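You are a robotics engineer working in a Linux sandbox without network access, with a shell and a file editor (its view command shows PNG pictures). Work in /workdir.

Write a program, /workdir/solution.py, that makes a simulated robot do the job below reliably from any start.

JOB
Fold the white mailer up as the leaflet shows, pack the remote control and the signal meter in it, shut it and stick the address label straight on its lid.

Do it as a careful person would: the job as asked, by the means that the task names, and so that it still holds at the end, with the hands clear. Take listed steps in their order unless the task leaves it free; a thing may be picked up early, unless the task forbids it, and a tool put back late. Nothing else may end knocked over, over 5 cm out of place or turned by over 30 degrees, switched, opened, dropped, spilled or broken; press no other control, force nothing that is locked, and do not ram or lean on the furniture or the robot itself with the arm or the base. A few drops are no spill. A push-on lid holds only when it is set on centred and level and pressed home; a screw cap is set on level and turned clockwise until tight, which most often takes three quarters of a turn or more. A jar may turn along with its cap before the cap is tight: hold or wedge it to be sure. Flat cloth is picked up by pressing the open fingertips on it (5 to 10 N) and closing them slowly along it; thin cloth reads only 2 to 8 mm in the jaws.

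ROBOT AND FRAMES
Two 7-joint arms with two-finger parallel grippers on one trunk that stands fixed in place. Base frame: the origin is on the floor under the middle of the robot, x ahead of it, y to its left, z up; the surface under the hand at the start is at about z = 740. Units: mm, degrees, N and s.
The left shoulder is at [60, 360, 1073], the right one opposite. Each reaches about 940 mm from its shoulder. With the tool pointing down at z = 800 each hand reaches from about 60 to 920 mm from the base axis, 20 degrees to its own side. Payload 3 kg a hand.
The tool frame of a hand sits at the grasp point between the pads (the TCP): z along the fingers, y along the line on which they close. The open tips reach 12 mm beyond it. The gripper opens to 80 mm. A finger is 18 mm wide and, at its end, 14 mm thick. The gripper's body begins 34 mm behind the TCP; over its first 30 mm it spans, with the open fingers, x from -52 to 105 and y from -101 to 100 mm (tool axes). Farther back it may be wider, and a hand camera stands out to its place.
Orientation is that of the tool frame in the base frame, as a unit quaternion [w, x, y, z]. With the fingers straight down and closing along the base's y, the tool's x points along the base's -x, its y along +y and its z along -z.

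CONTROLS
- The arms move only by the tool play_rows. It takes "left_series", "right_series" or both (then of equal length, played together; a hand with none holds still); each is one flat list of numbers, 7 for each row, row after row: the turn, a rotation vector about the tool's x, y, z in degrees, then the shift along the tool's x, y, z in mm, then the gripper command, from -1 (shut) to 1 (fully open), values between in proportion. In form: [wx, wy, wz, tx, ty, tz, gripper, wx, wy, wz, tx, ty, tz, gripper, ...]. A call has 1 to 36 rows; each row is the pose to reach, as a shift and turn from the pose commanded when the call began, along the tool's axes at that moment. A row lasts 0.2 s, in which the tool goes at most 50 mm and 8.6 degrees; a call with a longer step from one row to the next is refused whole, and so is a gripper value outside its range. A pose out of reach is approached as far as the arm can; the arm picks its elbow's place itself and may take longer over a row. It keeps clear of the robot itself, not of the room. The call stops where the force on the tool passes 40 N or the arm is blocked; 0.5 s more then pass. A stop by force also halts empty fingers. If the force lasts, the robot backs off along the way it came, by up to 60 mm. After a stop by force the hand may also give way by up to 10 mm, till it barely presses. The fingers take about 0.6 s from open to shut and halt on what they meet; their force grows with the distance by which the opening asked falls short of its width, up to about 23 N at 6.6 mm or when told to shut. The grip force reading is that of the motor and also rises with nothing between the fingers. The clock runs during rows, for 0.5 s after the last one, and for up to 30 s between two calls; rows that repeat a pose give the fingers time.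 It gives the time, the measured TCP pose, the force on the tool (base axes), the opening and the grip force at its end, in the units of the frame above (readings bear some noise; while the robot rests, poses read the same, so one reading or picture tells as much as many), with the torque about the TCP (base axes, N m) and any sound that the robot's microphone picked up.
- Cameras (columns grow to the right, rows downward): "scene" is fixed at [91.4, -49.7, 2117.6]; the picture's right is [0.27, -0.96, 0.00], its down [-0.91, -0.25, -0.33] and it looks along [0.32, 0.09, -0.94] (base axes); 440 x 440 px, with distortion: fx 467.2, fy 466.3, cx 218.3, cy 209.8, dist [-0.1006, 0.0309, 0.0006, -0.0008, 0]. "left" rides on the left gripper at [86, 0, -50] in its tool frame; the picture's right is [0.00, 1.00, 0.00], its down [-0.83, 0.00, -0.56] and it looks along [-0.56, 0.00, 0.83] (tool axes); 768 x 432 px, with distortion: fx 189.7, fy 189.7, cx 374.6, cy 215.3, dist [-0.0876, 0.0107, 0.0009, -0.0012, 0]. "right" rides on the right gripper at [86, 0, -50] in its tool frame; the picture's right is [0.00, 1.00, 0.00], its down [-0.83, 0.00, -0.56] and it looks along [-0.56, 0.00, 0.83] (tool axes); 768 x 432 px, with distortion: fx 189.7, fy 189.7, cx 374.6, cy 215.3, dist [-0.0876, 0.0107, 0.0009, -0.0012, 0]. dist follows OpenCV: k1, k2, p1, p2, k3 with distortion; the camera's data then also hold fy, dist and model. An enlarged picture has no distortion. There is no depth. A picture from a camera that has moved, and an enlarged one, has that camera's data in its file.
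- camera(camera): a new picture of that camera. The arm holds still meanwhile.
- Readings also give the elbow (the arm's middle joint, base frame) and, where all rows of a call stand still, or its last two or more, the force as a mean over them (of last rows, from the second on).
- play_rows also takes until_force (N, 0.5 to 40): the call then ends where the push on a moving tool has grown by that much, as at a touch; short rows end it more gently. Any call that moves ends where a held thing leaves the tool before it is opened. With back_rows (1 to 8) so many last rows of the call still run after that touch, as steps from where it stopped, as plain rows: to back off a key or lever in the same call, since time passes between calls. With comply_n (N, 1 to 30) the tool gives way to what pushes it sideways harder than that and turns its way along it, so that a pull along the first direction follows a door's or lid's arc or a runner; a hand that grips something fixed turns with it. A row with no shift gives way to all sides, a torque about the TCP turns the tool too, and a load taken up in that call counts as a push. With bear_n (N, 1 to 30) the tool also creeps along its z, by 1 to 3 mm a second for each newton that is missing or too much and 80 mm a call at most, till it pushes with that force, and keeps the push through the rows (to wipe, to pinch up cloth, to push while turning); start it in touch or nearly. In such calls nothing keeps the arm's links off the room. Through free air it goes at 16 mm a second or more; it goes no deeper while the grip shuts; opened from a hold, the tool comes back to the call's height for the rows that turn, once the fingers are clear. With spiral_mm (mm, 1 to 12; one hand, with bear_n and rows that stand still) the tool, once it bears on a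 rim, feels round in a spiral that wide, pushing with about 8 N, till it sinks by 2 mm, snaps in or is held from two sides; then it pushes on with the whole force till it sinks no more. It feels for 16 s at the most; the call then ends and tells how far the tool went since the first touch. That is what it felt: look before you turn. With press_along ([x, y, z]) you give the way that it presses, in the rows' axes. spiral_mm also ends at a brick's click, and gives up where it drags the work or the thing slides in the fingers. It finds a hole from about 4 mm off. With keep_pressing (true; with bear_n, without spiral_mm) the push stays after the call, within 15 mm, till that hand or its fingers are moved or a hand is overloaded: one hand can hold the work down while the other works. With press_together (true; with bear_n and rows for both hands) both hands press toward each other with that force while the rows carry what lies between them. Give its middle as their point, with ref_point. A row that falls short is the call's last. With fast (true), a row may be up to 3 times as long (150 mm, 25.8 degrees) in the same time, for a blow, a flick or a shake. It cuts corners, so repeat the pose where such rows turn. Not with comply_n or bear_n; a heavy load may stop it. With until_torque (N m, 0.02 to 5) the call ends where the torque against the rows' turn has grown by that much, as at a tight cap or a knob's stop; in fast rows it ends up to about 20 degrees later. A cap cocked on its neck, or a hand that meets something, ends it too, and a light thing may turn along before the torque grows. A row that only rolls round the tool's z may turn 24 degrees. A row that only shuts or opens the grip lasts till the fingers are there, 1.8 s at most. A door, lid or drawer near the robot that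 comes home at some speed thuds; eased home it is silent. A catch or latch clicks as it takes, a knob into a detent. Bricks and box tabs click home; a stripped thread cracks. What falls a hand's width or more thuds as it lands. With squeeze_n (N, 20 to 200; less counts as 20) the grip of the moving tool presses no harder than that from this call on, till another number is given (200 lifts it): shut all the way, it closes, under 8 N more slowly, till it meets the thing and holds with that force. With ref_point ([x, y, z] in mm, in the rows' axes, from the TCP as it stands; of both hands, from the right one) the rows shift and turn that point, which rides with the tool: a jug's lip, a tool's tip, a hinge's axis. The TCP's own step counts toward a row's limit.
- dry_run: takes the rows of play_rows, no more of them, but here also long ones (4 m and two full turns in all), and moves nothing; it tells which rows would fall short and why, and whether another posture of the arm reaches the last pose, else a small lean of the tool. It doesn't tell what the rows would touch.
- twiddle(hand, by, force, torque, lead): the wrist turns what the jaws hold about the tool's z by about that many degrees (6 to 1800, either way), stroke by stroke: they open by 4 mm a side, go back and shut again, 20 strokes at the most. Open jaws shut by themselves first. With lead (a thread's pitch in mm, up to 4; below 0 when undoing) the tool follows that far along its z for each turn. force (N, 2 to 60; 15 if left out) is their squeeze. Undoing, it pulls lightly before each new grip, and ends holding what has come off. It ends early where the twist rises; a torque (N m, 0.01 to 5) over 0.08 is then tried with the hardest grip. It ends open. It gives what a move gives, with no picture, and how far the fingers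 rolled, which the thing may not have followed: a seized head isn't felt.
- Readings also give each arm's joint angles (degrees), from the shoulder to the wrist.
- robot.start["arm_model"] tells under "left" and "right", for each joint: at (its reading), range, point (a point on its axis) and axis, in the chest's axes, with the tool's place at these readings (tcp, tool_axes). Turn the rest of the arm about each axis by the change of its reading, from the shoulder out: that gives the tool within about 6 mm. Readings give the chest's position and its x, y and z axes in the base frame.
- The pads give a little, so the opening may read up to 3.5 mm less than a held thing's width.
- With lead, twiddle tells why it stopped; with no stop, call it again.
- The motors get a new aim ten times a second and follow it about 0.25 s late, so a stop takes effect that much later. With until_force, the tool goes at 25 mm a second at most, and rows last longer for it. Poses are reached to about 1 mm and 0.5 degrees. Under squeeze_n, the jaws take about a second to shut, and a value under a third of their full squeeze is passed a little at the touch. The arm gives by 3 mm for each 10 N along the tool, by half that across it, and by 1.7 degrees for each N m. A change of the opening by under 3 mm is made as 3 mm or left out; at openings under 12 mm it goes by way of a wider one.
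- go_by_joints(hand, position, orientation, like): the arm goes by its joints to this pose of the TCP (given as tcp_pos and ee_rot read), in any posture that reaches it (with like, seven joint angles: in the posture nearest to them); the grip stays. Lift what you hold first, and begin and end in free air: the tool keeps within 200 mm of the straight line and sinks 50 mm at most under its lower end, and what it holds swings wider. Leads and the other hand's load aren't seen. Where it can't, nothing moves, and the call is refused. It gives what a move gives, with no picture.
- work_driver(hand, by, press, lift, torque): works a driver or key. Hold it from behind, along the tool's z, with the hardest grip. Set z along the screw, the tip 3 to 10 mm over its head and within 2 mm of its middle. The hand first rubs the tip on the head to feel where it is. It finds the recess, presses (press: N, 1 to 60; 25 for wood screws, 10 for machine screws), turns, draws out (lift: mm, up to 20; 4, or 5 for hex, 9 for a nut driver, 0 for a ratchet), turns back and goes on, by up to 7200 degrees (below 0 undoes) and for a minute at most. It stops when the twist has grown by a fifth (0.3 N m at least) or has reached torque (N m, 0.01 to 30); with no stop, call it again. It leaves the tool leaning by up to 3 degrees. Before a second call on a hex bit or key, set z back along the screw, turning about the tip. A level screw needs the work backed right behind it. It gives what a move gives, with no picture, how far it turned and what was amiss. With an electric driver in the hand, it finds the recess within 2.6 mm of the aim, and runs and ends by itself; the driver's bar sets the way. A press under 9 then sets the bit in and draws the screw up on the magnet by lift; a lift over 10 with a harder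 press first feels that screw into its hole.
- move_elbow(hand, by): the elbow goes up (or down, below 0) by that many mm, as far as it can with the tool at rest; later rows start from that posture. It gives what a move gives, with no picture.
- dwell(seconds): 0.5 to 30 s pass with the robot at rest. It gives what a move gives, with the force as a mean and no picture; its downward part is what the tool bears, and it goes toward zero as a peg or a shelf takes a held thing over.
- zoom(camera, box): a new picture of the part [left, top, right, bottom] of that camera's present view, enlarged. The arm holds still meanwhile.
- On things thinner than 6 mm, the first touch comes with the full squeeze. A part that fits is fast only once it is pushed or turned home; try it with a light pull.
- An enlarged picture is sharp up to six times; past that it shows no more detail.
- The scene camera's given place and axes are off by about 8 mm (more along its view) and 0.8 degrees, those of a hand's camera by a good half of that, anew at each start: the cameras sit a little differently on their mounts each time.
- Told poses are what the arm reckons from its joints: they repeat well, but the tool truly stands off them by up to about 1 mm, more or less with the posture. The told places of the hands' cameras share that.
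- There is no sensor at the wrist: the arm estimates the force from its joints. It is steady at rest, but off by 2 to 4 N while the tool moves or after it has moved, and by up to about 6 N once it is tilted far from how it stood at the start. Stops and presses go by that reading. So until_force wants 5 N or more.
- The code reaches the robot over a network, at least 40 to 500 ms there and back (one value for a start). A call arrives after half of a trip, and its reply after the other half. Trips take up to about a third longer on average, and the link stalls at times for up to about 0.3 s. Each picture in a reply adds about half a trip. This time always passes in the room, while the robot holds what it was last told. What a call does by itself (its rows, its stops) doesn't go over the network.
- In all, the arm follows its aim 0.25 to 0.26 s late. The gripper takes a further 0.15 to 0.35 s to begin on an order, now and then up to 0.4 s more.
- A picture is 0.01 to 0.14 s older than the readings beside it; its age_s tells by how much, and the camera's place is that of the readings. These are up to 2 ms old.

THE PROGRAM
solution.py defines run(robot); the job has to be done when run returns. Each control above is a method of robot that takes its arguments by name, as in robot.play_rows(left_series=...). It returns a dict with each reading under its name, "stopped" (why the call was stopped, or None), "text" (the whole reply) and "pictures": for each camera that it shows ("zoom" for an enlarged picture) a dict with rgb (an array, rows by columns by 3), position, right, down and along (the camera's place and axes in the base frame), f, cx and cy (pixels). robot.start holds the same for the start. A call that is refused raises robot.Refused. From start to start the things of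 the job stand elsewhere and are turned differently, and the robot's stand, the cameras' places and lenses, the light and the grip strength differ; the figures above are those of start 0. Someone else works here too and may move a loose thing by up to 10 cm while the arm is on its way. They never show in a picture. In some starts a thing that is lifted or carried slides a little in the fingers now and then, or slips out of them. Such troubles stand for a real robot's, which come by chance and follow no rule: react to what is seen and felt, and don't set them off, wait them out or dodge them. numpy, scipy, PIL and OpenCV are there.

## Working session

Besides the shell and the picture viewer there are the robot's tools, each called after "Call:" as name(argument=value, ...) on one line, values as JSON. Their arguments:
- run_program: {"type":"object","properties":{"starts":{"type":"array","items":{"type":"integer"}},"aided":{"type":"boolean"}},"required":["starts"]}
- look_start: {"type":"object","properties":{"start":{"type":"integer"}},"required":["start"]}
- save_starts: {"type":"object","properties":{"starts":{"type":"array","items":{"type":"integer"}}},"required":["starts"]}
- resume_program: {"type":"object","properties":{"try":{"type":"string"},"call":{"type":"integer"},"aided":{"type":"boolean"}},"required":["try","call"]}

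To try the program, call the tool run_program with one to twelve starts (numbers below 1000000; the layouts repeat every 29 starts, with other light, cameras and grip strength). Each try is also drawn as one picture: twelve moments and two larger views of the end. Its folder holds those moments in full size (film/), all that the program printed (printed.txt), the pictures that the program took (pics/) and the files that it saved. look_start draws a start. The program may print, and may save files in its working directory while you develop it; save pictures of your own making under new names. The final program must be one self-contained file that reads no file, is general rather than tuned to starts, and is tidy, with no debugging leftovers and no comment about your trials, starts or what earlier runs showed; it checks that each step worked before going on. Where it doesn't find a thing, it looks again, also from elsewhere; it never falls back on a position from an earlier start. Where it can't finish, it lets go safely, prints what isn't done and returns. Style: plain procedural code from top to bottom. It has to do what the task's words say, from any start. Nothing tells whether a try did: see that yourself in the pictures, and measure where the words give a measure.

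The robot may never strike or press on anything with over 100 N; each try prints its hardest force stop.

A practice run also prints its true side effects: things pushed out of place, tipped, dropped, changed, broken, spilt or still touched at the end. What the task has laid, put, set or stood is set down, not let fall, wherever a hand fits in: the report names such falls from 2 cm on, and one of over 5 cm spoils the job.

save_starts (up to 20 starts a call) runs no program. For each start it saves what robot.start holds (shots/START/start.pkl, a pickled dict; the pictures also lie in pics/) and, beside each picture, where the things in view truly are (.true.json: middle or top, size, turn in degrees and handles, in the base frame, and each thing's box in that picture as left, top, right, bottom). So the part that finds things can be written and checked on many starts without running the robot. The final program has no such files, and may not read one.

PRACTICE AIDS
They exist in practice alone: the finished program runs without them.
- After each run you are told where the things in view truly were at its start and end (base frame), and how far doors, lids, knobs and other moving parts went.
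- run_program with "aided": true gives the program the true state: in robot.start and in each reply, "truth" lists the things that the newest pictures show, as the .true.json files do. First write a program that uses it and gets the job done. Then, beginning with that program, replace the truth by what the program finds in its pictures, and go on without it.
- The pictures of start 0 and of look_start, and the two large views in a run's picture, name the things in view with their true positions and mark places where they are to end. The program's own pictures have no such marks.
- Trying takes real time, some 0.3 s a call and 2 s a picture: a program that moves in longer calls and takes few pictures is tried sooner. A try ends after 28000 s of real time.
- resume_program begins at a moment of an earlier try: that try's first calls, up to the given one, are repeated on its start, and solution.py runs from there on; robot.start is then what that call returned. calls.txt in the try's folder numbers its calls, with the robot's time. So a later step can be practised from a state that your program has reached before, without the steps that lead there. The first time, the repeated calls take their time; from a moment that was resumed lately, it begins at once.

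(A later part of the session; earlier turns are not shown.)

```bash
cd /workdir && cat src/b_vision.py
```

```text
# ---------------------------------------------------------------- shapes

def both_halves(half):
    return np.array(half + [(-u, v) for u, v in half[::-1]], float)


EAR = np.array([(92.3, 54.7), (135, 54.7), (139, 58.5), (139, 92.5), (114, 107), (92.3, 108.3)])
WING = np.array([(84.5, 113), (92, 114), (100, 117.5), (108, 123.5), (116, 131.5), (124, 142), (133, 155),
                 (133, 185.5), (84.5, 203)])
INNER = np.array([(161.8, -48.7), (217, -45.5), (217, -9), (220, -9), (220, 9), (217, 9), (217, 45.5), (161.8, 48.7)])

# Each panel of the blank: the panel it hangs on, the azimuth and distance of its crease, and its outline.
PANELS = {
    "floor": (None, 0, 0, rectangle(-95.8, 95.8, -51.5, 51.5)),
    "front": ("floor", -90, 51.5, both_halves([(92.3, -51.5), (92.3, -110.5), (10.5, -110.5), (6, -102)])),
    "back": ("floor", 90, 51.5, rectangle(-92.3, 92.3, 51.5, 110.5)),
    "lid": ("back", 90, 110.5, rectangle(-84.5, 84.5, 110.5, 210.1)),
    "tuck": ("lid", 90, 210.1, both_halves([(79, 210.1), (79, 240.5), (76, 251.5), (68, 259.5), (57, 262.5)])),
}
for side, sign in SIDE.items():
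    outward = 90 - 90 * sign
    PANELS[side + " wing"] = ("lid", outward, 84.5, WING * (sign, 1))
    PANELS[side + " front ear"] = ("front", outward, 92.3, EAR * (sign, -1))
    PANELS[side + " back ear"] = ("back", outward, 92.3, EAR * (sign, 1))
    PANELS[side + " outer"] = ("floor", outward, 95.8, rectangle(95.8, 154.8, -52.6, 52.6) * (sign, 1))
    PANELS[side + " top"] = (side + " outer", outward, 154.8, rectangle(154.8, 161.8, -52.6, 52.6) * (sign, 1))
    PANELS[side + " inner"] = (side + " top", outward, 161.8, INNER * (sign, 1))

# Length along u and v, and the heights of the underside and the top, of the other things.
SIZES = {"remote": (132, 40, 0, 16), "meter": (90, 50, 0, 17), "label": (60, 84, 75, 75), "leaflet": (420, 0, 0, 0)}

# Weights of red, green and blue, each as a multiple of the table's, that set a thing off from what is round it.
COLOURS = {"box": (-1.4, 0, 1), "remote": (-2, 0, 0), "meter": (0, 1, -1), "label": (0, 1, 0)}


def plates(name):
    """A thing as flat plates: name -> (axes, origin, outline, half thickness)."""
    axes = spin(world[name, "yaw"])
    if name != "box":
        length, breadth, low, high = SIZES[name]
        origin = point(0, 0, (low + high) / 2 + world.get((name, "rise"), 0), place(name))
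        axes = axes @ turn((1, 0, 0), world.get((name, "roll"), 0)) @ turn((0, 1, 0), world.get((name, "pitch"), 0))
        return {name: (axes, origin, rectangle(-length / 2, length / 2, -breadth / 2, breadth / 2), (high - low) / 2)}
    found = {}
    for panel, (parent, azimuth, distance, outline) in PANELS.items():
        if parent is None:
            found[panel] = (axes, point(0, 0, 1.5), outline, 1.5)
            continue
        parent_axes, origin = found[parent][:2]
        crease = np.append(distance * unit(azimuth), 0)
        fold = turn((*unit(azimuth - 90), 0), world[panel])
        found[panel] = (parent_axes @ fold, origin + parent_axes @ (crease - fold @ crease), outline, 1.5)
    return found


def rim(outline, spacing=5):
    """Points along an outline, and the direction out of it at each."""
    ahead = np.roll(outline, -1, axis=0)
    sense = np.sign(np.sum(outline[:, 0] * ahead[:, 1] - outline[:, 1] * ahead[:, 0]))
    points, normals = [], []
    for start, step in zip(outline, ahead - outline):
        length = np.linalg.norm(step)
        count = int(length // spacing)
        for k in range(count):
            points.append([*(start + step * (k + 0.5) / count), 0])
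            normals.append([sense * step[1] / length, -sense * step[0] / length, 0])
    return np.array(points), np.array(normals)


# ---------------------------------------------------------------- pictures

def as_view(hand, picture):
    """A hand camera's picture, with the tool's axes and its colours as multiples of the table's."""
    axes = measured(hand)[1]
    view = dict(picture, hand=hand, tool=axes,
                lens=axes.T @ np.array([picture["right"], picture["down"], picture["along"]]).T)
    if (hand, "wood") not in world:
        grid = np.stack(np.meshgrid(np.arange(380, 700, 4.0), np.arange(-400, 450, 4.0), [TABLE]), -1)[:, :, 0]
        colours = sample(picture["rgb"], project(view, grid))[in_sight(view, grid)] + 1.0
        warmth = colours[:, 0] / colours[:, 2]
        world[hand, "wood"] = np.median(colours[warmth > np.percentile(warmth, 55)], axis=0)
    view["tones"] = (picture["rgb"] / world[hand, "wood"]).astype(np.float32)
    return view


def rays(view, points):
    mount = [world[view["hand"], k] for k in range(6)]
    return ((points - view["position"]) @ view["tool"] - mount[:3]) @ turn(mount[3:], 1) @ view["lens"]


def project(view, points):
    ray = rays(view, points)
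    depth = np.maximum(ray[..., 2], 0.3 * np.hypot(ray[..., 0], ray[..., 1]) + 1e-6)
    x, y = ray[..., 0] / depth, ray[..., 1] / depth
    if "dist" in view:
        k1, k2, p1, p2, k3 = view["dist"]
        square = x * x + y * y
        scale = 1 + square * (k1 + square * (k2 + square * k3))
        x, y = (x * scale + 2 * p1 * x * y + p2 * (square + 2 * x * x),
                y * scale + 2 * p2 * x * y + p1 * (square + 2 * y * y))
    return np.stack([view["cx"] + view["f"] * x, view["cy"] + view.get("fy", view["f"]) * y], -1)


def in_sight(view, points):
    """Which points lie inside the picture, and clear of the hand's own body and open fingers."""
    x, y, z = np.moveaxis(rays(view, points), -1, 0)
    pixels = project(view, points)
    inside = np.all((pixels > 2) & (pixels < np.array(view["rgb"].shape[1::-1]) - 3), axis=-1)
    fingers = (y > 0.27 * z) & (abs(x) > 0.33 * z) & (abs(x) < 0.55 * z + y)
    return inside & (z > 0.33 * np.hypot(x, y)) & (y < 0.72 * z) & ~fingers


def sample(image, pixels):
    return cv2.remap(image, pixels.astype(np.float32), None, cv2.INTER_LINEAR, borderMode=cv2.BORDER_REPLICATE)


def wide_view(hand):
    world[hand, "lens"] = as_view(hand, arm["robot"].camera(camera=hand)["pictures"][hand])
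    return world[hand, "lens"]


def corners(shape):
    return np.vstack([origin + outline @ axes[:, :2].T + face * half * axes[:, 2]
                      for axes, origin, outline, half in shape.values() for face in (-1, 1)])


def silhouette(view, shape, scale=1.0):
    """The pixels that a shape covers."""
    mask = np.zeros([int(size * scale) for size in view["rgb"].shape[:2]], np.uint8)
    for axes, origin, outline, half in shape.values():
        faces = origin + outline @ axes[:, :2].T + np.array([-half, half])[:, None, None] * axes[:, 2]
        pixels = np.int32(((project(view, faces) + 0.5) * scale - 0.5) * 16)
        cv2.fillConvexPoly(mask, cv2.convexHull(pixels.reshape(-1, 2)), 1, shift=4)
    return mask


def outline_marks(view, shape):
    """Points of a shape that lie on its silhouette: plate, place in the plate, pixel, way out, pixels a mm."""
    mask = silhouette(view, shape)
    marks = []
    for name, (axes, origin, outline, half) in shape.items():
        points, normals = rim(outline)
        middle = origin + points @ axes.T
        pixels = project(view, middle)
        run = project(view, middle + np.cross(normals, (0, 0, 1)) @ axes.T) - pixels
        out = run[:, ::-1] * (1, -1) / (np.linalg.norm(run, axis=1, keepdims=True) + 1e-9)
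        out *= np.sign(np.sum(out * (project(view, middle + normals @ axes.T) - pixels), axis=1, keepdims=True))
        points[:, 2] = half * np.sign(np.sum(out * (project(view, middle + axes[:, 2]) - pixels), axis=1))
        edge = origin + points @ axes.T
        pixels = project(view, edge)
        scale = view["f"] / np.linalg.norm(edge - view["position"], axis=1)
        beyond = pixels[:, None] + out[:, None] * (1.5 + scale[:, None, None] * np.array([[0.5], [3.0]]))
        free = (sample(mask, np.round(beyond)).max(axis=1) == 0) & in_sight(view, edge)
        marks += [(name, *mark) for mark in zip(points[free], pixels[free], out[free], scale[free])]
    return [np.array(column) for column in zip(*marks)]


def edge_offsets(image, pixels, out, scale, reach):
    """How far out from each mark, in mm, the image falls most steeply, and by how much it falls there."""
    steps = np.linspace(-1, 1, 41) * (reach * scale[:, None] + 2.5)
    sideways = out[:, None, ::-1] * (1, -1) * scale[:, None, None]
    line = pixels[:, None] + steps[..., None] * out[:, None]
    fall = sum(sample(image, line + k * sideways - out[:, None]) - sample(image, line + k * sideways + out[:, None])
               for k in (-1.5, 0, 1.5)) / 3
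    best = np.argmax((fall * np.exp(-np.linspace(-0.8, 0.8, 41) ** 2))[:, 3:-3], axis=1) + 3
    rows = np.arange(len(best))
    near = best[:, None] + np.arange(-3, 4)
    weight = np.maximum(fall[rows[:, None], near] - 0.7 * fall[rows, best][:, None], 0) + 1e-9
    return np.sum(weight * steps[rows[:, None], near], axis=1) / weight.sum(axis=1) / scale, fall[rows, best]


def fit_edges(views, name, spread, reaches=(10, 6, 4, 2.5, 1.5, 1.5)):
    """Adjust the entries of world named in spread till the thing's outline lies on the edges in the views.

    Returns, for each plate, how many of its marks were looked for and how many lay on an edge.
    """
    keys = list(spread)
    before, sigma = np.array([world[key] for key in keys]), np.array([spread[key] for key in keys], float)
    images = [cv2.GaussianBlur(view["tones"] @ np.float32(COLOURS[name]), (0, 0), 0.8) for view in views]
    tally = {}
    for reach in reaches:
        shape = plates(name)
        seen = [(view, marks, *edge_offsets(image, *marks[2:], reach))
                for view, image in zip(views, images) if (marks := outline_marks(view, shape))]
        if not seen:
            return {}
        offsets, falls = (np.concatenate([entry[k] for entry in seen]) for k in (2, 3))
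        slopes = []
        for key in keys:
            world[key] += 0.1
            shape = plates(name)
            slope = []
            for view, (owners, points, pixels, out, scale), _, _ in seen:
                moved = np.empty_like(points)
                for plate, (axes, origin, _, _) in shape.items():
                    moved[owners == plate] = origin + points[owners == plate] @ axes.T
                slope.append(np.sum((project(view, moved) - pixels) * out, axis=1) / scale / 0.1)
            slopes.append(np.concatenate(slope))
            world[key] -= 0.1
        slopes = np.array(slopes).T
        now, step = np.array([world[key] for key in keys]), np.zeros(len(keys))
        for tolerance in np.array([1, 0.6, 0.4, 0.3]) * max(reach, 2):
            weight = np.clip(falls / 0.2 - 0.4, 0, 1) / (1 + ((offsets - slopes @ step) / tolerance) ** 2) ** 2
            step = np.linalg.solve(slopes.T * weight @ slopes + np.diag(sigma ** -2),
                                   slopes.T * weight @ offsets + (before - now) / sigma ** 2)
        world.update(zip(keys, now + step))
        owners = np.concatenate([entry[1][0] for entry in seen])
        good = (abs(offsets - slopes @ step) < 1.5) & (falls > 0.12)
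        tally = {plate: (np.sum(owners == plate), np.sum(good[owners == plate])) for plate in shape}
    return tally


def share(tally, *names):
    """The share of the marks of these plates, or of all, that lay on an edge."""
    sought, found = np.sum([(0, 0)] + [tally[name] for name in names or tally if name in tally], axis=0)
    return found / max(sought, 5)


def loose(name, mm, degrees):
    return {(name, "x"): mm, (name, "y"): mm, (name, "yaw"): degrees}


# ---------------------------------------------------------------- finding things on the table

CELL = 4.0
GRID = np.stack(np.meshgrid(np.arange(60, 1160, CELL), np.arange(-760, 840, CELL), indexing="ij"), -1)


def cells(points):
    """Column and row of the table's map for points (x, y)."""
    return ((np.asarray(points)[..., :2] - GRID[0, 0]) / CELL)[..., ::-1]


def likeness(tones, kind):
    """From 0 to 1: how much each pixel looks like a kind of surface."""
    red, green, blue = np.moveaxis(tones + 0.02, -1, 0)
    grey = np.clip(np.log(blue / red) / 0.2 - 1.25, 0, 1)
    if kind == "card":
        return grey * np.clip(green / 0.4 - 3, 0, 1)
    if kind == "dark":
        return grey * np.clip(5 - red / 0.2, 0, 1)
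    if kind == "yellow":
        return np.clip(np.log(green / blue) / 0.2 - 1.3, 0, 1)
    if kind == "wood":
        return np.clip(3 - np.maximum(abs(np.log(blue / red)), 2 * abs(np.log(green / red))) / 0.12, 0, 1)
    if kind == "shade":
        return np.clip(green / 4, 0, 1)
    return grey


def standing(*names):
    """The feeder and the leaflet as plates, a little larger than they are."""
    shape = {}
    if "label" in names:
        shape["feeder"] = (spin(world["label", "yaw"]), point(0, 0, 40, place("label")), rectangle(-70, 70, -50, 110), 42)
    if "leaflet" in names:
        shape["leaflet"] = (spin(world["leaflet", "yaw"]) @ turn((1, 0, 0), 54), point(0, 0, 0, place("leaflet")),
                            rectangle(-220, 220, 0, 340), 8)
    return shape


def table_map(views, kind, height, behind=()):
    """A map of a level plane over the table: the mean likeness in the views that show it, one half where none does."""
    points = np.dstack([GRID, np.full(GRID.shape[:2], TABLE + height)])
    total, weight = np.full(GRID.shape[:2], 0.5e-6), 1e-6
    for view in views:
        steepness = (view["position"][2] - TABLE) / np.linalg.norm(points - view["position"], axis=-1)
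        pixels = project(view, points)
        trust = in_sight(view, points) * steepness ** 4 * (sample(silhouette(view, standing(*behind)), pixels) == 0)
        total += trust * likeness(sample(view["tones"], pixels), kind)
        weight += trust
    return np.float32(total / weight)


def stencil(outlines, yaw, grow=0, radius=300):
    """Outlines turned by yaw and grown by some mm, drawn round the middle of a square of map cells."""
    size = int(radius / CELL)
    mask = np.zeros((2 * size + 1, 2 * size + 1), np.uint8)
    for outline in outlines:
        cv2.fillPoly(mask, [np.int32((laid(outline, (0, 0, yaw))[:, ::-1] / CELL + size) * 16)], 1, shift=4)
    if grow:
        mask = cv2.distanceTransform(1 - mask, cv2.DIST_L2, 5) <= grow / CELL
    return np.float32(mask)


def best_match(terms, yaws, radius, allowed=True):
    """The place where the sum of some terms (map, weight, outlines, rim's breadth or 0 for the inside) is highest."""
    best = (-np.inf, None)
    for yaw in yaws:
        score = 0
        for image, weight, outlines, breadth in terms:
            mask = stencil(outlines, yaw, radius=radius)
            if breadth:
                mask = stencil(outlines, yaw, breadth, radius) - mask
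            score = score + weight * cv2.filter2D(image, -1, mask / mask.sum())
        score = np.where(allowed, score, -np.inf)
        cell = np.unravel_index(np.argmax(score), score.shape)
        if score[cell] > best[0]:
            best = (score[cell], (*GRID[cell], yaw))
    return best


BLANK = [panel[3] for panel in PANELS.values()]
FEEDER = rectangle(-60, 60, -20, 100)
LEAFLET = rectangle(-210, 210, 0, 195)


def footprint(name):
    length, breadth = SIZES[name][:2]
    return {"label": FEEDER, "leaflet": LEAFLET}.get(name, rectangle(-length / 2, length / 2, -breadth / 2, breadth / 2))


def covered(outlines, where, grow=0):
    """The cells of the map that some outlines cover at a place."""
    mask = np.zeros(GRID.shape[:2], np.uint8)
    for outline in outlines:
        cv2.fillPoly(mask, [np.int32(cells(laid(outline, where)) * 16)], 1, shift=4)
    return cv2.distanceTransform(1 - mask, cv2.DIST_L2, 5) <= grow / CELL


def find_table(views):
    """Note the two ends of the wooden top, and its front edge, where it gives way to the lighter floor."""
    wood = np.mean(table_map(views, "wood", 0)[abs(GRID[:, 0, 0] - 700) < 160], axis=0)
    gain, across = np.cumsum(wood - 0.3), GRID[0, :, 1]
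    world["ends"] = (across[np.argmin(gain[across < 0])], across[np.argmax(gain)])
    ahead = (GRID[:, 0, 0] > 200) & (GRID[:, 0, 0] < 480)
    shade = table_map(views, "shade", 0)[ahead][:, abs(across - np.mean(world["ends"])) < 520]
    world["edge"] = GRID[ahead][np.argmax(np.median(shade[:-4] - shade[4:], axis=1)) + 2, 0, 0]


def on_table(margin=0):
    return ((GRID[..., 0] > world["edge"] + margin) & (GRID[..., 0] < world["edge"] + 660 - margin)
            & (GRID[..., 1] > world["ends"][0] + margin) & (GRID[..., 1] < world["ends"][1] - margin))


def plan_view():
    """The outlines of the mailer's panels from above, in its own frame, as it is folded now."""
    outlines = []
    for axes, origin, outline, _ in plates("box").values():
        outlines.append(along_box(origin + outline @ axes[:, :2].T - point(0, 0, 0))[:, :2])
    return outlines


def find(views, name, near=None):
    """Search the views for a thing, anywhere or near a point, and note its place. Tells whether it was there."""
    allowed = on_table(-20)
    if near is not None:
        allowed = allowed & (np.linalg.norm(GRID - near[:2], axis=-1) < 170)
    if name == "box":
        card = table_map(views, "card", corners(plates("box"))[:, 2].mean() - TABLE)
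        terms = [(card, 1, plan_view(), 0), (card, -1, plan_view(), 24)]
        yaws, radius, enough = range(-180, 180, 5), 320, 0.5
    elif name == "leaflet":
        paper = table_map(views, "grey", 0) * ~covered(plan_view(), place("box"), 6)
        foot, beside = rectangle(-215, 215, 0, 40), rectangle(222, 260, 0, 40)
        terms = [(paper, 1, [foot], 0), (paper, -1, [-foot], 0), (paper, -0.3, [beside, beside * (-1, 1)], 0),
                 (table_map(views, "card", 0), 0.3, [foot + (0, 60)], 0)]
        yaws, radius, enough = range(-120, -59, 2), 280, 0.7
    elif name == "label":
        card, dark = table_map(views, "card", 75), table_map(views, "dark", 75)
        sheet, beside = rectangle(-30, 30, -42, 42), rectangle(36, 52, -10, 90)
        terms = [(card, 1, [sheet], 0), (card, -1, [sheet], 12),
                 (dark, 1, [beside, beside * (-1, 1), rectangle(-36, 36, 50, 90)], 0)]
        yaws, radius, enough = range(-180, 180, 5), 120, 1.2
    else:
        own, wood = (table_map(views, kind, 14, ("label", "leaflet"))
                     for kind in ("dark" if name == "remote" else "yellow", "wood"))
        body = [footprint(name)]
        terms = [(own, 1, body, 0), (own, -1, body, 20), (wood, -0.5, body, 0)]
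        yaws, radius, enough = range(-90, 90, 5), 100, 0.3 if name == "remote" else 0.25
        allowed = allowed & ~covered(plan_view(), place("box"), 0 if world["front"] < 60 else 12)
    score, where = best_match(terms, yaws, radius, allowed)
    world[name, "score"] = score
    if score > enough:
        set_place(name, where)
    return score > enough


def close_view(hand, name, margin=30):
    """An enlarged picture of a thing, from where the hand is."""
    position, axes = measured(hand)
    lens = dict(world[hand, "lens"], position=position + axes @ CAMERA, tool=axes)
    points = corners(plates(name))
    pixels = project(lens, points)
    border = margin * lens["f"] / np.linalg.norm(points - lens["position"], axis=1).min()
    size = np.array(lens["rgb"].shape[1::-1])
    low = np.clip(pixels.min(axis=0) - border, 0, size - 60)
    high = np.clip(pixels.max(axis=0) + border, low + 60, size)
    box = [int(number) for number in (*low, *high)]
    return as_view(hand, arm["robot"].zoom(camera=hand, box=box)["pictures"]["zoom"])


def shadow(view, height):
    """The outlines of the mailer's panels as a view shows them against a level plane, from the mailer's origin."""
    eye, outlines = view["position"], []
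    for axes, origin, outline, _ in plates("box").values():
        ray = origin + outline @ axes[:, :2].T - eye
        outlines.append(eye[:2] + ray[:, :2] * (TABLE + height - eye[2]) / ray[:, 2:] - place("box")[:2])
    return outlines


def find_folded(views, mm, yaws, hinge, angles):
    """Search at once for the place of the mailer as it is folded, and for the angle of one of its hinges."""
    maps = [(2 * table_map([view], "grey", 30, ("label", "leaflet")) - 1) * on_table() for view in views]
    allowed = np.linalg.norm(GRID - place("box")[:2], axis=-1) < mm
    best = (-np.inf,)
    for world["box", "yaw"] in world["box", "yaw"] + yaws:
        for world[hinge] in angles:
            score = sum(cv2.filter2D(image, -1, stencil(shadow(view, 30), 0)) for view, image in zip(views, maps))
            best = max(best, (score[allowed].max(), *GRID[allowed][score[allowed].argmax()], world["box", "yaw"], world[hinge]))
    set_place("box", best[1:4])
    world[hinge] = float(best[4])


def search(views, choices):
    """Set each of some entries of world in turn to the choice at which the mailer best covers the card in the views."""
    scores = []
    for view in views:
        size = tuple(int(length * 0.25) for length in view["rgb"].shape[1::-1])
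        grey = cv2.resize(likeness(view["tones"], "grey"), size, interpolation=cv2.INTER_AREA)
        area = (np.linalg.norm(view["position"] - point(0, 0, 0)) / (0.25 * view["f"])) ** 2
        scores.append(np.where(silhouette(view, standing("label", "leaflet"), 0.25), -0.5, 2 * grey - 1) * area)
    for key, values in choices.items():
        expected, totals = world[key], []
        for world[key] in values:
            shape = plates("box")
            totals.append(sum(np.sum(score * silhouette(view, shape, 0.25)) for view, score in zip(views, scores))
                          - 4 * abs(world[key] - expected))
        world[key] = float(values[np.argmax(totals)])


def round_about(mm, degrees):
    """Choices for the mailer's place, in steps from the present one."""
    return {key: world[key] + step * np.arange(-4, 5) for key, step in loose("box", mm, degrees).items()}
```

```bash
cd /workdir && cat src/c_look.py src/d_plan.py; cat dev/debug.py; cat mk.py; cat dev/L
```

```text
# ---------------------------------------------------------------- looking

def rise(height=200):
    """Take both hands straight up to a height above the table."""
    ways = {hand: [shifted(hand, (0, 0, TABLE + height - arm[hand][0][2]))]
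            for hand in HANDS if arm[hand][0][2] < TABLE + height - 5}
    if ways:
        move(ways, slack=60)


def watching(hand, x, y, z=330, camera=270, tilt=15):
    """The pose that holds a hand's camera over a point of the table."""
    return at(-y, x, z, tool(mirrored(hand, camera), tilt, 270, SQUARE), 80, CAMERA, SQUARE)


def aside(hand):
    return watching(hand, 440, -SIDE[hand] * 340)


def bring_hands(poses):
    """Take both hands through free air to two poses, the one whose way is clearer first."""
    rise()
    room = {hand: np.linalg.norm(poses[hand][0][:2] - arm[OTHER[hand]][0][:2]) for hand in HANDS}
    first, second = sorted(HANDS, key=room.get, reverse=True)
    try:
        travel(first, poses[first])
    except arm["robot"].Refused:
        travel(second, aside(second))
        travel(first, poses[first])
    travel(second, poses[second])
    move({hand: [poses[hand]] * 3 for hand in HANDS})


def overhead(camera=270, tilt=15, apart=135, ahead=-35, z=330):
    """Poses that hold the two cameras left and right above the middle of the mailer."""
    points = corners(plates("box"))
    x, y, _ = (points.min(axis=0) + points.max(axis=0)) / 2
    return {hand: watching(hand, x + ahead, y - SIDE[hand] * apart, z, camera, tilt) for hand in HANDS}


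def look(**hinges):
    """Measure the mailer from above. Hinges that may stand anywhere are given with the angles to try."""
    bring_hands(overhead())
    hinges = {name.replace("_", " "): angles for name, angles in hinges.items()}
    spread = {name: 20 if name in hinges else 3 for name in PANELS if name != "floor"}
    before = dict(world)
    for attempt in range(3):
        if attempt:
            world.update(before)
            bring_hands(overhead(z=280 + 70 * attempt))
            views = [wide_view(hand) for hand in HANDS]
            if world["back"] < 30:
                find(views, "box", place("box") if attempt == 1 else None)
            else:
                hinge, angles = next(iter(hinges.items()), ("lid", [world["lid"]]))
                find_folded(views, 170 * attempt, np.arange(-60, 61, 10), hinge, angles[::3])
                find_folded(views, 40, np.arange(-12, 13, 3), hinge, angles[::2])
            bring_hands(overhead())
        views = [close_view(hand, "box") for hand in HANDS]
        search(views, {**hinges, **round_about(6, 2)})
        fit_edges(views, "box", loose("box", 20, 10), (12, 6))
        search(views, hinges)
        tally = fit_edges(views, "box", {**loose("box", 10, 5), **spread}, (6, 4, 2.5, 1.5, 1.5))
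        world.update({name: min(world[name], 90.0) for name in PANELS if name.endswith("ear")})
        if share(tally) > 0.55:
            return tally
    raise Trouble("the mailer was not found")


def calibrate():
    """Find how the hand cameras sit on their mounts, from pictures of the flat blank taken from three sides."""
    mounts = {(hand, k): 4 if k < 3 else 0.5 for hand in HANDS for k in range(6)}
    for _ in range(3):
        views = []
        for poses in (overhead(z=270), overhead(0, 0, 250, 0, 260), overhead(90, 0, 130, 130, 290),
                      overhead(0, 0, 220, 60, 330), overhead()):
            move({hand: [pose] for hand, pose in poses.items()})
            views += [close_view(hand, "box") for hand in HANDS]
        world.update(dict.fromkeys(mounts, 0.0))
        fit_edges(views, "box", {**loose("box", 30, 10), **mounts}, (20, 14, 10, 6, 4, 2.5, 1.5))
        if min(share(fit_edges([view], "box", loose("box", 0.01, 0.01), (2,))) for view in views) > 0.6:
            return
        world.update(dict.fromkeys(mounts, 0.0))
        find([wide_view(hand) for hand in HANDS], "box")
    raise Trouble("the flat mailer could not be measured")


def survey():
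    """Find the table and everything on it."""
    views, names = [], ("box", "leaflet", "label", *ITEMS)
    for x, apart, z in ((440, 200, 400), (540, 330, 370), (360, 140, 450)):
        move({hand: [watching(hand, x, 30 - SIDE[hand] * apart, z)] for hand in HANDS})
        views += [wide_view(hand) for hand in HANDS]
        find_table(views)
        if all(find(views, name) for name in names):
            break
    else:
        raise Trouble("not all of the things were found")
    calibrate()
    find_table(views)
    for name in names[1:]:
        find(views, name, place(name))


def relocate(hand, name):
    """Measure a loose thing from where the hand is. Tells how far it lay from where it was last seen."""
    before = place(name)
    view = wide_view(hand)
    if not find([view], name, before):
        return np.inf
    fit_edges([close_view(hand, name)], name, loose(name, 10, 8))
    return np.linalg.norm(place(name)[:2] - before[:2]) + abs(wrap(place(name)[2] - before[2], 180))


# ---------------------------------------------------------------- room to work

# The room that the card and the hands take in each stage: rectangles of the mailer's frame and their lowest height.
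SIDES = (rectangle(-222, 222, -55, 55), 0)
FLAT = [SIDES, (rectangle(-140, 140, -60, 200), 0), (rectangle(-80, 80, 200, 265), 0)]
ROLLING = [SIDES, (rectangle(-100, 100, 0, 180), 45), (rectangle(0, 256, -45, -15), 0),
           (rectangle(0, 343, -63, 23), 46), (rectangle(-200, 255, -160, 80), 57)]
ZONES = {
    "front": FLAT + [(rectangle(-140, 140, -140, 0), 0), (rectangle(-160, 160, -230, 230), 25)],
    "flaps": FLAT + [(rectangle(-175, 175, 155, 185), 0), (rectangle(0, 110, 180, 372), 31),
                     (rectangle(-260, 260, 60, 222), 46)],
    "ears": [SIDES, (rectangle(-140, 140, -60, 212), 0), (rectangle(-80, 80, 212, 236), 40),
             (rectangle(-286, 286, -104, 104), 48), (rectangle(-245, 245, -195, 195), 70)],
    "right": ROLLING,
    "left": [(outline * (-1, 1), z) for outline, z in ROLLING],
    "lid": [(rectangle(-115, 115, -200, 300), 5), (rectangle(-130, 130, -270, 360), 70)],
}
# How near to the robot the mailer may lie in each stage, for the sake of the elbows.
NEAREST = {"front": 380, "flaps": 312, "ears": 420, "right": 400, "left": 400, "lid": 400}

CORNERS = np.array([(1, -1), (1, 1), (-1, 1), (-1, -1)])

# Points on the body of a hand, its camera and its wrist, in the tool's frame.
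HAND = np.array([(x, y, z) for x in (-31, 31) for y in range(-102, 103, 17) for z in (-34, -100)]
                + [(x, y, -160) for x in (-45, 45) for y in (-45, 45)]
                + [(-52, 17, -46), (-52, -17, -46), (68, 0, -57), (86, 12, -45), (86, -12, -45), (105, 0, -68)], float)


def heights(names, margin=10):
    """How high some things stand over each cell of the map, with a margin round them."""
    top = np.full(GRID.shape[:2], -1.0)
    for name in names:
        if name == "box":
            for panel, plate in plates("box").items():
                points = corners({panel: plate})
                hull = cv2.convexHull(np.float32(points[:, :2]))[:, 0]
                top = np.maximum(top, np.where(covered([hull], (0, 0, 0), 6), points[:, 2].max() - TABLE + 1, -1))
            continue
        height = SIZES[name][3] + 5
        if name == "leaflet":
            height = np.clip(((GRID - place(name)[:2]) @ unit(world[name, "yaw"] + 90) + margin) * 1.4, 3, 275)
        top = np.maximum(top, np.where(covered([footprint(name)], place(name), margin), height, -1))
    return top


def under(image, points):
    """The values of a map under points (x, y)."""
    column, row = np.moveaxis(np.round(cells(points)).astype(int), -1, 0)
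    return image[np.clip(row, 0, image.shape[0] - 1), np.clip(column, 0, image.shape[1] - 1)]


def hand_points(axes, opening):
    """Points on a hand and its fingertips, from the TCP, along the base's axes."""
    fingers = [(x, y * (opening / 2 + 13), 12) for x in (-9, 9) for y in (-1, 1)]
    return np.vstack([HAND, fingers]) @ axes.T


def collides(top, pose):
    points = pose[0] + hand_points(*pose[1:])
    return np.any(under(top, points) > points[:, 2] - TABLE)


def within_reach(hand, pose):
    distance = np.linalg.norm((pose[0] - SHOULDER[hand])[:2])
    return 305 < distance < 820 and -195 < natural_joints(hand, *pose[:2])[6] < 105


def wrist_roll(hand, pose):
    """How far the last joint has to turn from where the hand is to a pose."""
    return abs(natural_joints(hand, *pose[:2])[6] - natural_joints(hand, *arm[hand][:2])[6])


def filled(zone):
    """Points (u, v, z) that fill a zone."""
    blocks = []
    for outline, z in zone:
        (u0, v0), (u1, v1) = outline.min(axis=0), outline.max(axis=0)
        grid = np.meshgrid(np.linspace(u0, u1, int((u1 - u0) / 25) + 2), np.linspace(v0, v1, int((v1 - v0) / 25) + 2), [z])
        blocks.append(np.stack(grid, -1).reshape(-1, 3))
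    return np.vstack(blocks)


def loose_items():
    return [name for name in ITEMS if name not in world["packed"]]


def spread_over(outline, places):
    """An outline laid at each of many places."""
    places = np.array(places)
    cosine, sine = unit(places[:, 2])[..., None]
    u, v = outline[:, :2].T
    return places[:, None, :2] + np.stack([cosine * u - sine * v, sine * u + cosine * v], -1)


def crowding(stage, places, margin):
    """A cost for each of some places: what would be in the way there in a stage, or how it is too near the robot."""
    points = filled(ZONES[stage])
    spots = spread_over(points, places)
    depths = [np.maximum(0, (under(heights(names, margin), spots) - points[:, 2]).max(axis=1))
              for names in (("label", "leaflet"), *zip(loose_items()))]
    nearest = max(world["edge"] + (110 if stage == "lid" else 62), NEAREST[stage] - 6) + margin
    cost = 15 * depths[0] + sum(20 * (depth > 0) for depth in depths[1:]) + 25 * np.maximum(0, nearest - places[:, 0])
    before_feeder = np.linalg.norm(places[:, :2] - laid((0, -140), place("label")), axis=1)
    return cost + 3 * np.maximum(0, 190 - before_feeder) * (stage == "lid")


def work_place(stage, start, facing):
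    """A place for a stage with the mailer turned about as facing, fit for later stages if may be; or the start."""
    grid = np.meshgrid(np.arange(310, 640, 8), np.arange(-160, 260, 8), facing + np.array([-10, 0, 10]))
    places = np.vstack([np.stack(grid, -1).reshape(-1, 3), start])
    cost = (3 * abs(wrap(places[:, 2] - facing)) + 0.25 * abs(places[:, 0] - 450) + 0.003 * (places[:, 1] - 20) ** 2
            + 0.05 * np.linalg.norm(places[:, :2] - start[:2], axis=1))
    cost[:-1] += crowding(stage, places[:-1], 12) + 60
    cost[-1] += crowding(stage, places[-1:], 5)[0] + 100 * max(0, abs(wrap(start[2] - facing)) - 13)
    if np.argmin(cost) == len(cost) - 1:
        return start
    later = list(ZONES)[list(ZONES).index(stage) + 1:-1]
    suits = np.cumprod([crowding(name, places[:-1], 12) <= 40 for name in later], axis=0)
    return places[np.argmin(cost[:-1] - 25 * np.sum(suits, axis=0))]


def between(start, goal, about=(0, 0)):
    """Places at small steps from one to another, with a point of the mailer going in a straight line."""
    first, last = laid(about, start), laid(about, goal)
    count = int(max(np.linalg.norm(last - first) / 12, abs(goal[2] - start[2]) / 3)) + 1
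    yaws = np.linspace(start[2], goal[2], count + 1)[1:]
    middles = np.linspace(first, last, count + 1)[1:]
    return [np.array([*(middle - np.array(about) @ np.array([unit(yaw), unit(yaw + 90)])), yaw])
            for middle, yaw in zip(middles, yaws)]


def stances():
    """For each hand and each side for its camera, the cells of the map on which its shut fingers can stand."""
    top, found = heights(("label", "leaflet"), 14), {}
    for hand in HANDS:
        distance = np.linalg.norm(GRID - SHOULDER[hand][:2], axis=-1)
        for camera in (270, 315, 0, 240, 45):
            free = (distance > 278) & (distance < 820) & (GRID[..., 0] > 230)
            for x, y, z in hand_points(tool(mirrored(hand, camera), where=SQUARE), 0):
                free &= np.roll(top, (-round(x / CELL), -round(y / CELL)), (0, 1)) <= z + 12
            found[hand, camera] = free
    return found


def strokes(path, stands):
    """Split a path into stretches, each made with the fingers in two opposite corners: (grips, places) each."""
    spots = spread_over(CORNERS * (154, 68), path)
    found, first = [], 0
    while first < len(path) - 1:
        options = []
        for right, left in zip(range(4), (2, 3, 0, 1)):
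            apart = spots[first:, left, 1] - spots[first:, right, 1]
            grips, length = {}, len(path)
            for hand, corner in (("right", right), ("left", left)):
                runs = {camera: np.append(under(free, spots[first:, corner]) & (apart > -20), False).argmin()
                        for (owner, camera), free in stands.items() if owner == hand}
                camera = max(runs, key=runs.get)
                grips[hand] = (CORNERS[corner], tool(mirrored(hand, camera), where=SQUARE))
                length = min(length, runs[camera])
            options.append((length, apart[:length + 1].min(), grips))
        length, _, grips = max(options, key=lambda option: option[:2])
        if length < 2:
            return None
        found.append((grips, path[first:first + length]))
        first += length - 1
    return found


def plan_slide(start, goal):
    """Strokes that take the flat blank clear of things: slide it to a free spot, turn it there, slide it on."""
    middle = (0, 45)
    outline = np.vstack([rim(panel, 14)[0] for panel in BLANK if np.ptp(panel, axis=0).min() > 14])
    gaps = [cv2.distanceTransform(np.uint8(~covered([footprint(name)], place(name))), cv2.DIST_L2, 5) * CELL
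            for name in ("label", "leaflet", *loose_items())]
    gaps[1] = np.minimum(gaps[1], np.maximum(GRID[..., 0] - 180, 0))
    short, paths = wrap(goal[2] - start[2]), []
    for swing in (short, short - np.sign(short) * 360)[:1 + (abs(short) > 120)]:
        end = np.array([*goal[:2], start[2] + swing])
        paths.append([start] + between(start, end, middle))
        for x in np.arange(max(world["edge"] + 110, 380), world["leaflet", "x"] - 180, 25):
            for y in range(-100, 230, 30):
                first, second = (np.array([*((x, y) - laid(middle, (0, 0, yaw))), yaw]) for yaw in (start[2], end[2]))
                paths.append([start] + between(start, first) + between(first, second, middle) + between(second, end))
    best, stands = (np.inf, None), stances()
    for path in paths:
        spots = spread_over(outline, path[1:])
        room = [under(gap, spots).min(axis=1) for gap in gaps]
        cost = (len(path) + sum(np.sum(np.maximum(0, 16 - gap) ** 2) / 8 for gap in room[:2])
                + sum(25 * (gap.min() < 10) for gap in room[2:]))
        if cost < best[0] and (plan := strokes(path, stands)):
            best = min(best, (cost + 10 * len(plan), plan), key=lambda option: option[0])
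    if best[1] is None:
        raise Trouble("the blank cannot be taken hold of")
    return best[1]


def room_taken(stage, where, path):
    """The cells that have to be free of loose things for a stage and for the way to it."""
    taken = covered([outline for outline, z in ZONES[stage] if z < 25], where, 4)
    fingers = [rectangle(139, 174, 52, 88) * corner for corner in CORNERS if world["front"] < 60]
    for step in path:
        taken |= covered(plan_view() + fingers, step, 6)
    return taken


# ================================================================ development layer
import pickle, sys, time, traceback, base64, zlib
np.set_printoptions(precision=1, suppress=True, linewidth=220)
D = dict(n=0, k=0, truth={}, clock=0, views=[], cpu=0)
LOG = open("log.txt", "w")


def log(*a):
    print("[%d %.0fs]" % (D["n"], D["clock"]), *a, file=LOG, flush=True)


def where_am_i():
    names = [f.name + ":" + str(f.lineno) for f in traceback.extract_stack() if f.name not in (
        "go", "move", "<lambda>", "achieve", "fold_box", "run", "fill_box", "shut_box", "label_box", "jaws", "travel", "call",
        "where_am_i", "_achieve", "<module>", "_run", "wait", "wrapped") and "solution" in f.filename]
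    return names[-1] if names else ""


class Proxy:
    def __init__(s, r, start):
        s._r, s.start, s.Refused = r, start, r.Refused

    def __getattr__(s, name):
        f = getattr(s._r, name)

        def call(**kw):
            SNAP[D["n"]] = pickle.dumps(dict(world={k: v for k, v in world.items() if k[-1] != "lens"},
                                             arm={k: v for k, v in arm.items() if k not in ("robot", "reply")}))
            D["n"] += 1
            try:
                r = f(**kw)
            except s.Refused as e:
                log("REFUSED", name, where_am_i(), e)
                raise
            D["clock"] = r.get("clock", D["clock"])
            for t in r.get("truth", []):
                D["truth"][t["name"].replace("white mailer ", "")] = dict(t, n=D["n"])
            if name in ("camera", "zoom"):
                log(name, where_am_i(), kw)
            else:
                old, arm["reply"] = arm["reply"], r
                hands = [h for h in HANDS if h + "_series" in kw or kw.get("hand") == h] or HANDS
                log(name[:4], where_am_i(), *[f"| {h[0]} {tip(h)} F{force(h)} w{width(h):.1f}" + (
                    " q%s" % np.round(r[h + "_joint angles"]).astype(int) if JOINTS or name == "go_by_joints" else "") for h in hands],
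                    r.get("heard") or "", ("STOP " + r["stopped"].split("(the r")[0].replace("the force on the tool ", "")[11:70]) if r["stopped"] else "", changes())
                arm["reply"] = old
            return r
        return call


TN = {"front": "front wall", "back": "back wall", "lid": "lid", "tuck": "tuck flap"}
for _s in HANDS:
    TN.update({_s + " wing": _s + " lid wing", _s + " front ear": _s + " front ear", _s + " back ear": _s + " back ear",
               _s + " outer": _s + " outer wall", _s + " top": _s + " wall top", _s + " inner": _s + " inner wall"})
THING = {"box": "white mailer", "remote": "remote control", "meter": "signal meter", "label": "address label"}


def against_truth(name):
    t = D["truth"].get(THING[name])
    if not t or ("box", "x") not in world or (name, "x") not in world:
        return ""
    d = place(name)[:2] - t["centre"][:2]
    d = d @ spin(t["yaw"])[:2, :2]
    return f"{name} err uv{d} yaw {wrap(world[name, 'yaw'] - t['yaw'], 360 if name in ('box', 'label') else 180):.1f} (age {D['n'] - t['n']})"


def short(name):
    return "".join(w[0] for w in name.split()) if " " in name else name


def hinge_report():
    out = []
    for name, true in TN.items():
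        t = D["truth"].get(true)
        now = t["now"] if t and D["n"] - t["n"] < 4 else None
        if abs(world[name]) > 4 or (now and abs(now) > 4):
            out.append(f"{short(name)}={world[name]:.0f}" + ("" if now is None else f"/{now:.0f}"))
    return " ".join(out)


SNAP, SHOWN = {}, {}


def changes():
    out = []
    for name, true in TN.items():
        t = D["truth"].get(true)
        if t and t["n"] == D["n"] and abs(t["now"] - SHOWN.get(name, 0)) > 1.5:
            SHOWN[name] = t["now"]
            out.append(f"{short(name)}={t['now']:.0f}")
    for name, true in THING.items():
        t = D["truth"].get(true)
        if t and t["n"] == D["n"]:
            now = np.array([*t["centre"], t["yaw"]], float)
            if abs(now - SHOWN.get(name, now + 9)).max() > 1.2:
                SHOWN[name] = now
                out.append(f"{name}@{along_box(now[:3] - point(0, 0, 0))}{wrap(now[3] - world['box', 'yaw']):.0f}" + (f"t{t['tilt']}" if t.get("tilt") else ""))
    return " ".join(out)


def slim():
    w = dict(world)
    for h in HANDS:
        if (h, "lens") in w:
            w[h, "lens"] = {k: (np.zeros(v.shape, np.uint8) if k == "rgb" else v) for k, v in w[h, "lens"].items() if k != "tones"}
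    return w


def traced(name, after):
    plain = globals()[name]

    def wrapped(*a, **kw):
        t = time.process_time()
        r = plain(*a, **kw)
        log("==", name, "cpu %.1f" % (time.process_time() - t), after(r, *a))
        return r
    globals()[name] = wrapped


_as_view = as_view


def as_view(hand, picture):
    view = _as_view(hand, picture)
    if KEEP:
        pickle.dump(dict(view={k: v for k, v in view.items() if k != "tones"}, world=slim() | {(h, "lens"): None for h in HANDS},
                         truth=D["truth"], reply={k: v for k, v in arm["reply"].items() if k.startswith(("left_", "right_"))}),
                    open("v%03d.pkl" % D["n"], "wb"))
    return view


traced("look", lambda r: f"{place('box')} share {share(r):.2f} {against_truth('box')} {hinge_report()}")
traced("calibrate", lambda r: f"{place('box')} {against_truth('box')} mounts {np.array([[world[h, k] for k in range(6)] for h in HANDS]).ravel()}")
traced("survey", lambda r: f"edge {world['edge']} ends {world['ends']} leaflet {place('leaflet')} " + "; ".join(
    f"{n} {place(n)} {against_truth(n)}" for n in THING))
traced("find", lambda r, v, n, *a: f"{n} {r} {world.get((n, 'score'), 0):.2f} " + (str(place(n)) if r else ""))
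traced("relocate", lambda r, h, n: f"{n} moved {r:.1f} {place(n)} {against_truth(n)}")
traced("work_place", lambda r, s, start, f: f"{s} {start} -> {r}")
traced("choose_label_grip", lambda r, *a: f"{r[:2]}")
traced("label_in_hand", lambda r, *a: f"{r}")
traced("lies_inside", lambda r, *a: f"{r}")
_achieve, _run, _recover = achieve, run, recover


def recover(trouble):
    log("TROUBLE", trouble, "".join(f" {f.name}:{f.lineno}" for f in traceback.extract_tb(trouble.__traceback__)))
    _recover(trouble)


def achieve(what, *a, **kw):
    D["k"] += 1
    if RESUME and D["k"] < RESUME["k"]:
        return
    if RESUME and D["k"] == RESUME["k"]:
        world.update(RESUME["world"])
        arm.update(RESUME["arm"])
    log("#### step", D["k"], what)
    pickle.dump(dict(k=D["k"], n=D["n"], world=slim(), arm={k: v for k, v in arm.items() if k != "robot"} | dict(
        reply={k: v for k, v in arm["reply"].items() if k.startswith(("left_", "right_"))}),
        start={k: v for k, v in arm["robot"].start.items() if k not in ("pictures", "truth", "text")}), open("state%02d.pkl" % D["k"], "wb"))
    if D["k"] > STOP:
        raise SystemExit
    _achieve(what, *a, **kw)


def run(robot):
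    if RESUME:
        D["n"] = RESUME["n"]
        globals()["survey"] = lambda: world.update(RESUME["world"], packed=[])
    try:
        if "experiment" in globals():
            world.update(RESUME["world"])
            arm.update(RESUME["arm"], robot=Proxy(robot, dict(RESUME["start"])), reply=robot.start)
            if not RESUME.get("exact"):
                arm.update({h: (*measured(h), width(h) if width(h) > 10 else 0) for h in HANDS})
            experiment()
            raise SystemExit
        _run(Proxy(robot, dict(RESUME["start"], **{k: v for k, v in robot.start.items() if k != "pictures"}) if RESUME else robot.start))
    except SystemExit:
        pass
    except Exception:
        log(traceback.format_exc())
        print(traceback.format_exc()[-700:])
    pickle.dump(SNAP, open("snap.pkl", "wb"))
    log("END cpu", time.process_time())
    print("step", D["k"], "calls", D["n"], "t", D["clock"])
"""mk.py [final] [stop=K] [resume=RUN:K] [call=N exp=FILE] [keep=0] [joints=1]"""
import sys,glob,base64,zlib,pickle,os
o=dict(a.split('=') if '=' in a else (a,1) for a in sys.argv[1:])
s=''.join(open(f).read() for f in sorted(glob.glob('/workdir/src/[a-h]_*.py')))
if 'final' not in o:
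    s+=open('/workdir/dev/debug.py').read()
    s+=f"\nSTOP={o.get('stop',99)}\nKEEP={o.get('keep',1)}\nJOINTS={o.get('joints',0)}\nRESUME=None\n"
    if 'resume' in o:
        r,k=o['resume'].split(':'); d=(glob.glob(f'/workdir/runs/{r}') or glob.glob(f'/workdir/runs/{r}*'))[0]
        st=pickle.load(open(f'{d}/state{int(k):02d}.pkl','rb'))
        if 'call' in o:
            st['n']=int(o['call'])
            if os.path.exists(d+'/snap.pkl'):
                sn=pickle.loads(pickle.load(open(d+'/snap.pkl','rb'))[st['n']]); st['world'].update(sn['world']); st['arm'].update(sn['arm']); st['exact']=True
        s+=f"RESUME=pickle.loads(zlib.decompress(base64.b64decode({base64.b64encode(zlib.compress(pickle.dumps(st)))!r})))\n"
        print(d.split('/')[-1],'call',st['n'])
    for k in ('extra','exp'):
        if k in o: s+=open(o[k]).read()
open('/workdir/solution.py','w').write(s)
compile(s,'solution.py','exec')
#!/bin/bash
# L run [from-pattern] [to-pattern] [width]
f=$(ls -d /workdir/runs/$1 /workdir/runs/$1_* 2>/dev/null | head -1)/log.txt
sed -n "/${2:-.}/,/${3:-END cpu}/p" $f | grep -v "\] zoom\|\] camera\|== find\|bring_hands\|work_place\|rise:" | sed 's/ play / /; s/\[ */[/g; s/  */ /g; s/\. / /g; s/\.\]/]/g; s/ \]/]/g; s/ [0-9]*s\]/]/' | cut -c1-${4:-200}
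```

```bash
cd /workdir && dev/L 083_start6 "step 4" "step 5" 170
```

```text
[201] #### step 4 raising the back wall
[205] drag:1033 | r [29.7 -53.2 74.6] F[-2 -0.7 1.6] w25.6 
[206] drag:1034 | r [29.9 -52.6 41.6] F[-2.6 -2.7 0.1] w25.6 
[207] pinch_card:1023 | r [30.2 -52.6 41.4] F[-2.3 -2.8 0.4] w2.9 
[208] drag:1036 | r [-26 55.5 41.4] F[-1.7 -1.3 2.9] w2.9 box@[-56.5 106.7 2]1
[209] drag:1038 | r [30 -52.7 41.7] F[-2.5 -0.9 0.9] w21.8 
[210] drag:1039 | r [30.3 -53.3 90.1] F[-3.9 -2.2 1.9] w21.8 
[216] == look cpu 0.3 [445.6 80.1 -90.3] share 0.94 box err uv[-0.1 0.6] yaw -0.3 (age 0) front=92 tuck=70/66 lw=92/90 lfe=-16 rw=93/90 rfe=-16
[220] raise_back_wall:1178 | l [-149.6 -14.3 43.4] F[-1.8 -0.3 -0.3] w80.0 
[221] hold_down:1090 | l [-39.4 -15 42.7] F[-0.6 -0.8 -0.8] w80.0 
[222] hold_down:1090 | l [-40 -14.8 12.3] F[-1.3 0.3 -0.6] w80.0 front=84
[223] hold_down:1090 | l [-40.2 -14.7 6.7] F[-0.5 0.1 2] w79.9 front=82
[224] bear:211 | l [-40.3 -14.7 6.5] F[-0.1 -0.9 25.5] w79.9 
[225] bear:211 | l [-40.3 -14.7 6.5] F[-0.3 -4 25.8] w79.9 
[226] raise_back_wall:1180 | r [84.5 136.2 61.8] F[-3.6 -1.9 -0.1] w35.5 
[227] raise_back_wall:1181 | r [84.7 136.4 6] F[-1.4 -1.9 0.6] w35.5 
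[228] pinch_card:1023 | r [84 136 5.3] F[-1.8 -5 1.2] w2.9 
[229] raise_back_wall:1183 | r [85 29.3 51.5] F[6.3 -2.8 14.7] w2.9 back=138 lid=-124 lbe=-6 rbe=-6
[230] edge_on:188 | r [84.9 29 51.1] F[6.4 -2.9 14.1] w2.9 
[230] TROUBLE the right hand fell short of its aim achieve:1704 raise_back_wall:1185 edge_on:188 move:162
[231] recover:1689 | r [86.2 32.1 56.1] F[2.9 -3.1 6.7] w25.9 back=121 lid=-111 lbe=-1 rbe=-1
[232] lift_off:216 | r [85 29.4 70.7] F[-3 -2.6 0.7] w26.9 back=67
[238] == look cpu 0.4 [444.7 79.8 -90.4] share 0.64 box err uv[0.2 0.7] yaw -0.4 (age 0) front=85 back=34/67 lid=-1/-72 tuck=74/66 lw=92/90 lfe=-16 rw=92/90 rfe=-16
[242] raise_back_wall:1178 | l [-149.6 -15.1 43.5] F[-0.6 -0.3 0.2] w80.0 
[243] hold_down:1090 | l [-40.6 -14.2 43.1] F[-0.7 -0.4 -2.2] w80.0 
[244] hold_down:1090 | l [-39.6 -14.3 12] F[-1.3 2 -2.2] w80.0 
[245] hold_down:1090 | l [-39.8 -14 6.8] F[-1 -1.2 0.9] w80.0 
[246] bear:211 | l [-39.7 -14 6.6] F[-5.6 -0.5 25.2] w80.0 
[247] bear:211 | l [-39.7 -14 6.5] F[-3.8 -2.3 27.7] w80.0 
[248] raise_back_wall:1180 | r [84.5 88.6 98.9] F[-0.8 -1.1 1.2] w35.8 
[249] raise_back_wall:1181 | r [84 119.8 52.4] F[-2.3 -2.3 1.6] w35.8 back=60
[250] pinch_card:1023 | r [84.2 119.7 52.8] F[-3.1 -2.7 1.5] w2.9 
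[251] raise_back_wall:1183 | r [85 31.5 50.5] F[3.1 6.8 6.9] w2.9 back=142 lid=-134 lbe=-14 rbe=-14
[252] edge_on:188 | r [84.9 30 48.2] F[3.2 7.8 9.8] w2.9 back=144 lid=-136 lbe=-21 rbe=-21
[253] edge_on:188 | r [84.8 29.1 46.3] F[3.8 7.4 11.8] w2.9 back=147 lid=-138 lbe=-28 rbe=-28
[254] edge_on:188 | r [84.8 27.6 45] F[7.1 8.6 15.3] w2.9 back=148 lbe=-33 rbe=-33
[254] TROUBLE the right hand fell short of its aim achieve:1704 raise_back_wall:1185 edge_on:188 move:162
[255] recover:1689 | r [85.1 31.7 54.2] F[2 -1.7 5.3] w25.9 back=125 lid=-115 lbe=-12 rbe=-12
[256] lift_off:216 | r [84.7 22.6 188.1] F[-1.8 -1.7 0.5] w26.9 back=77 lid=-84
[257] recover:1689 | l [-39.4 -14.4 6.5] F[-2 -2 28] w79.9 
[258] lift_off:216 | l [-41.6 -12.9 179.7] F[-1.3 0.2 -3.1] w80.0 
[264] == look cpu 0.5 [443.8 79.9 -90.8] share 0.89 box err uv[0.1 -0.2] yaw 0.2 (age 0) front=85 back=76/76 lid=-84/-84 tuck=70/66 lw=92/90 lfe=-16 lbe=-3/-12 rw=92/90 r
[264] #### step 5 folding the ears in
```

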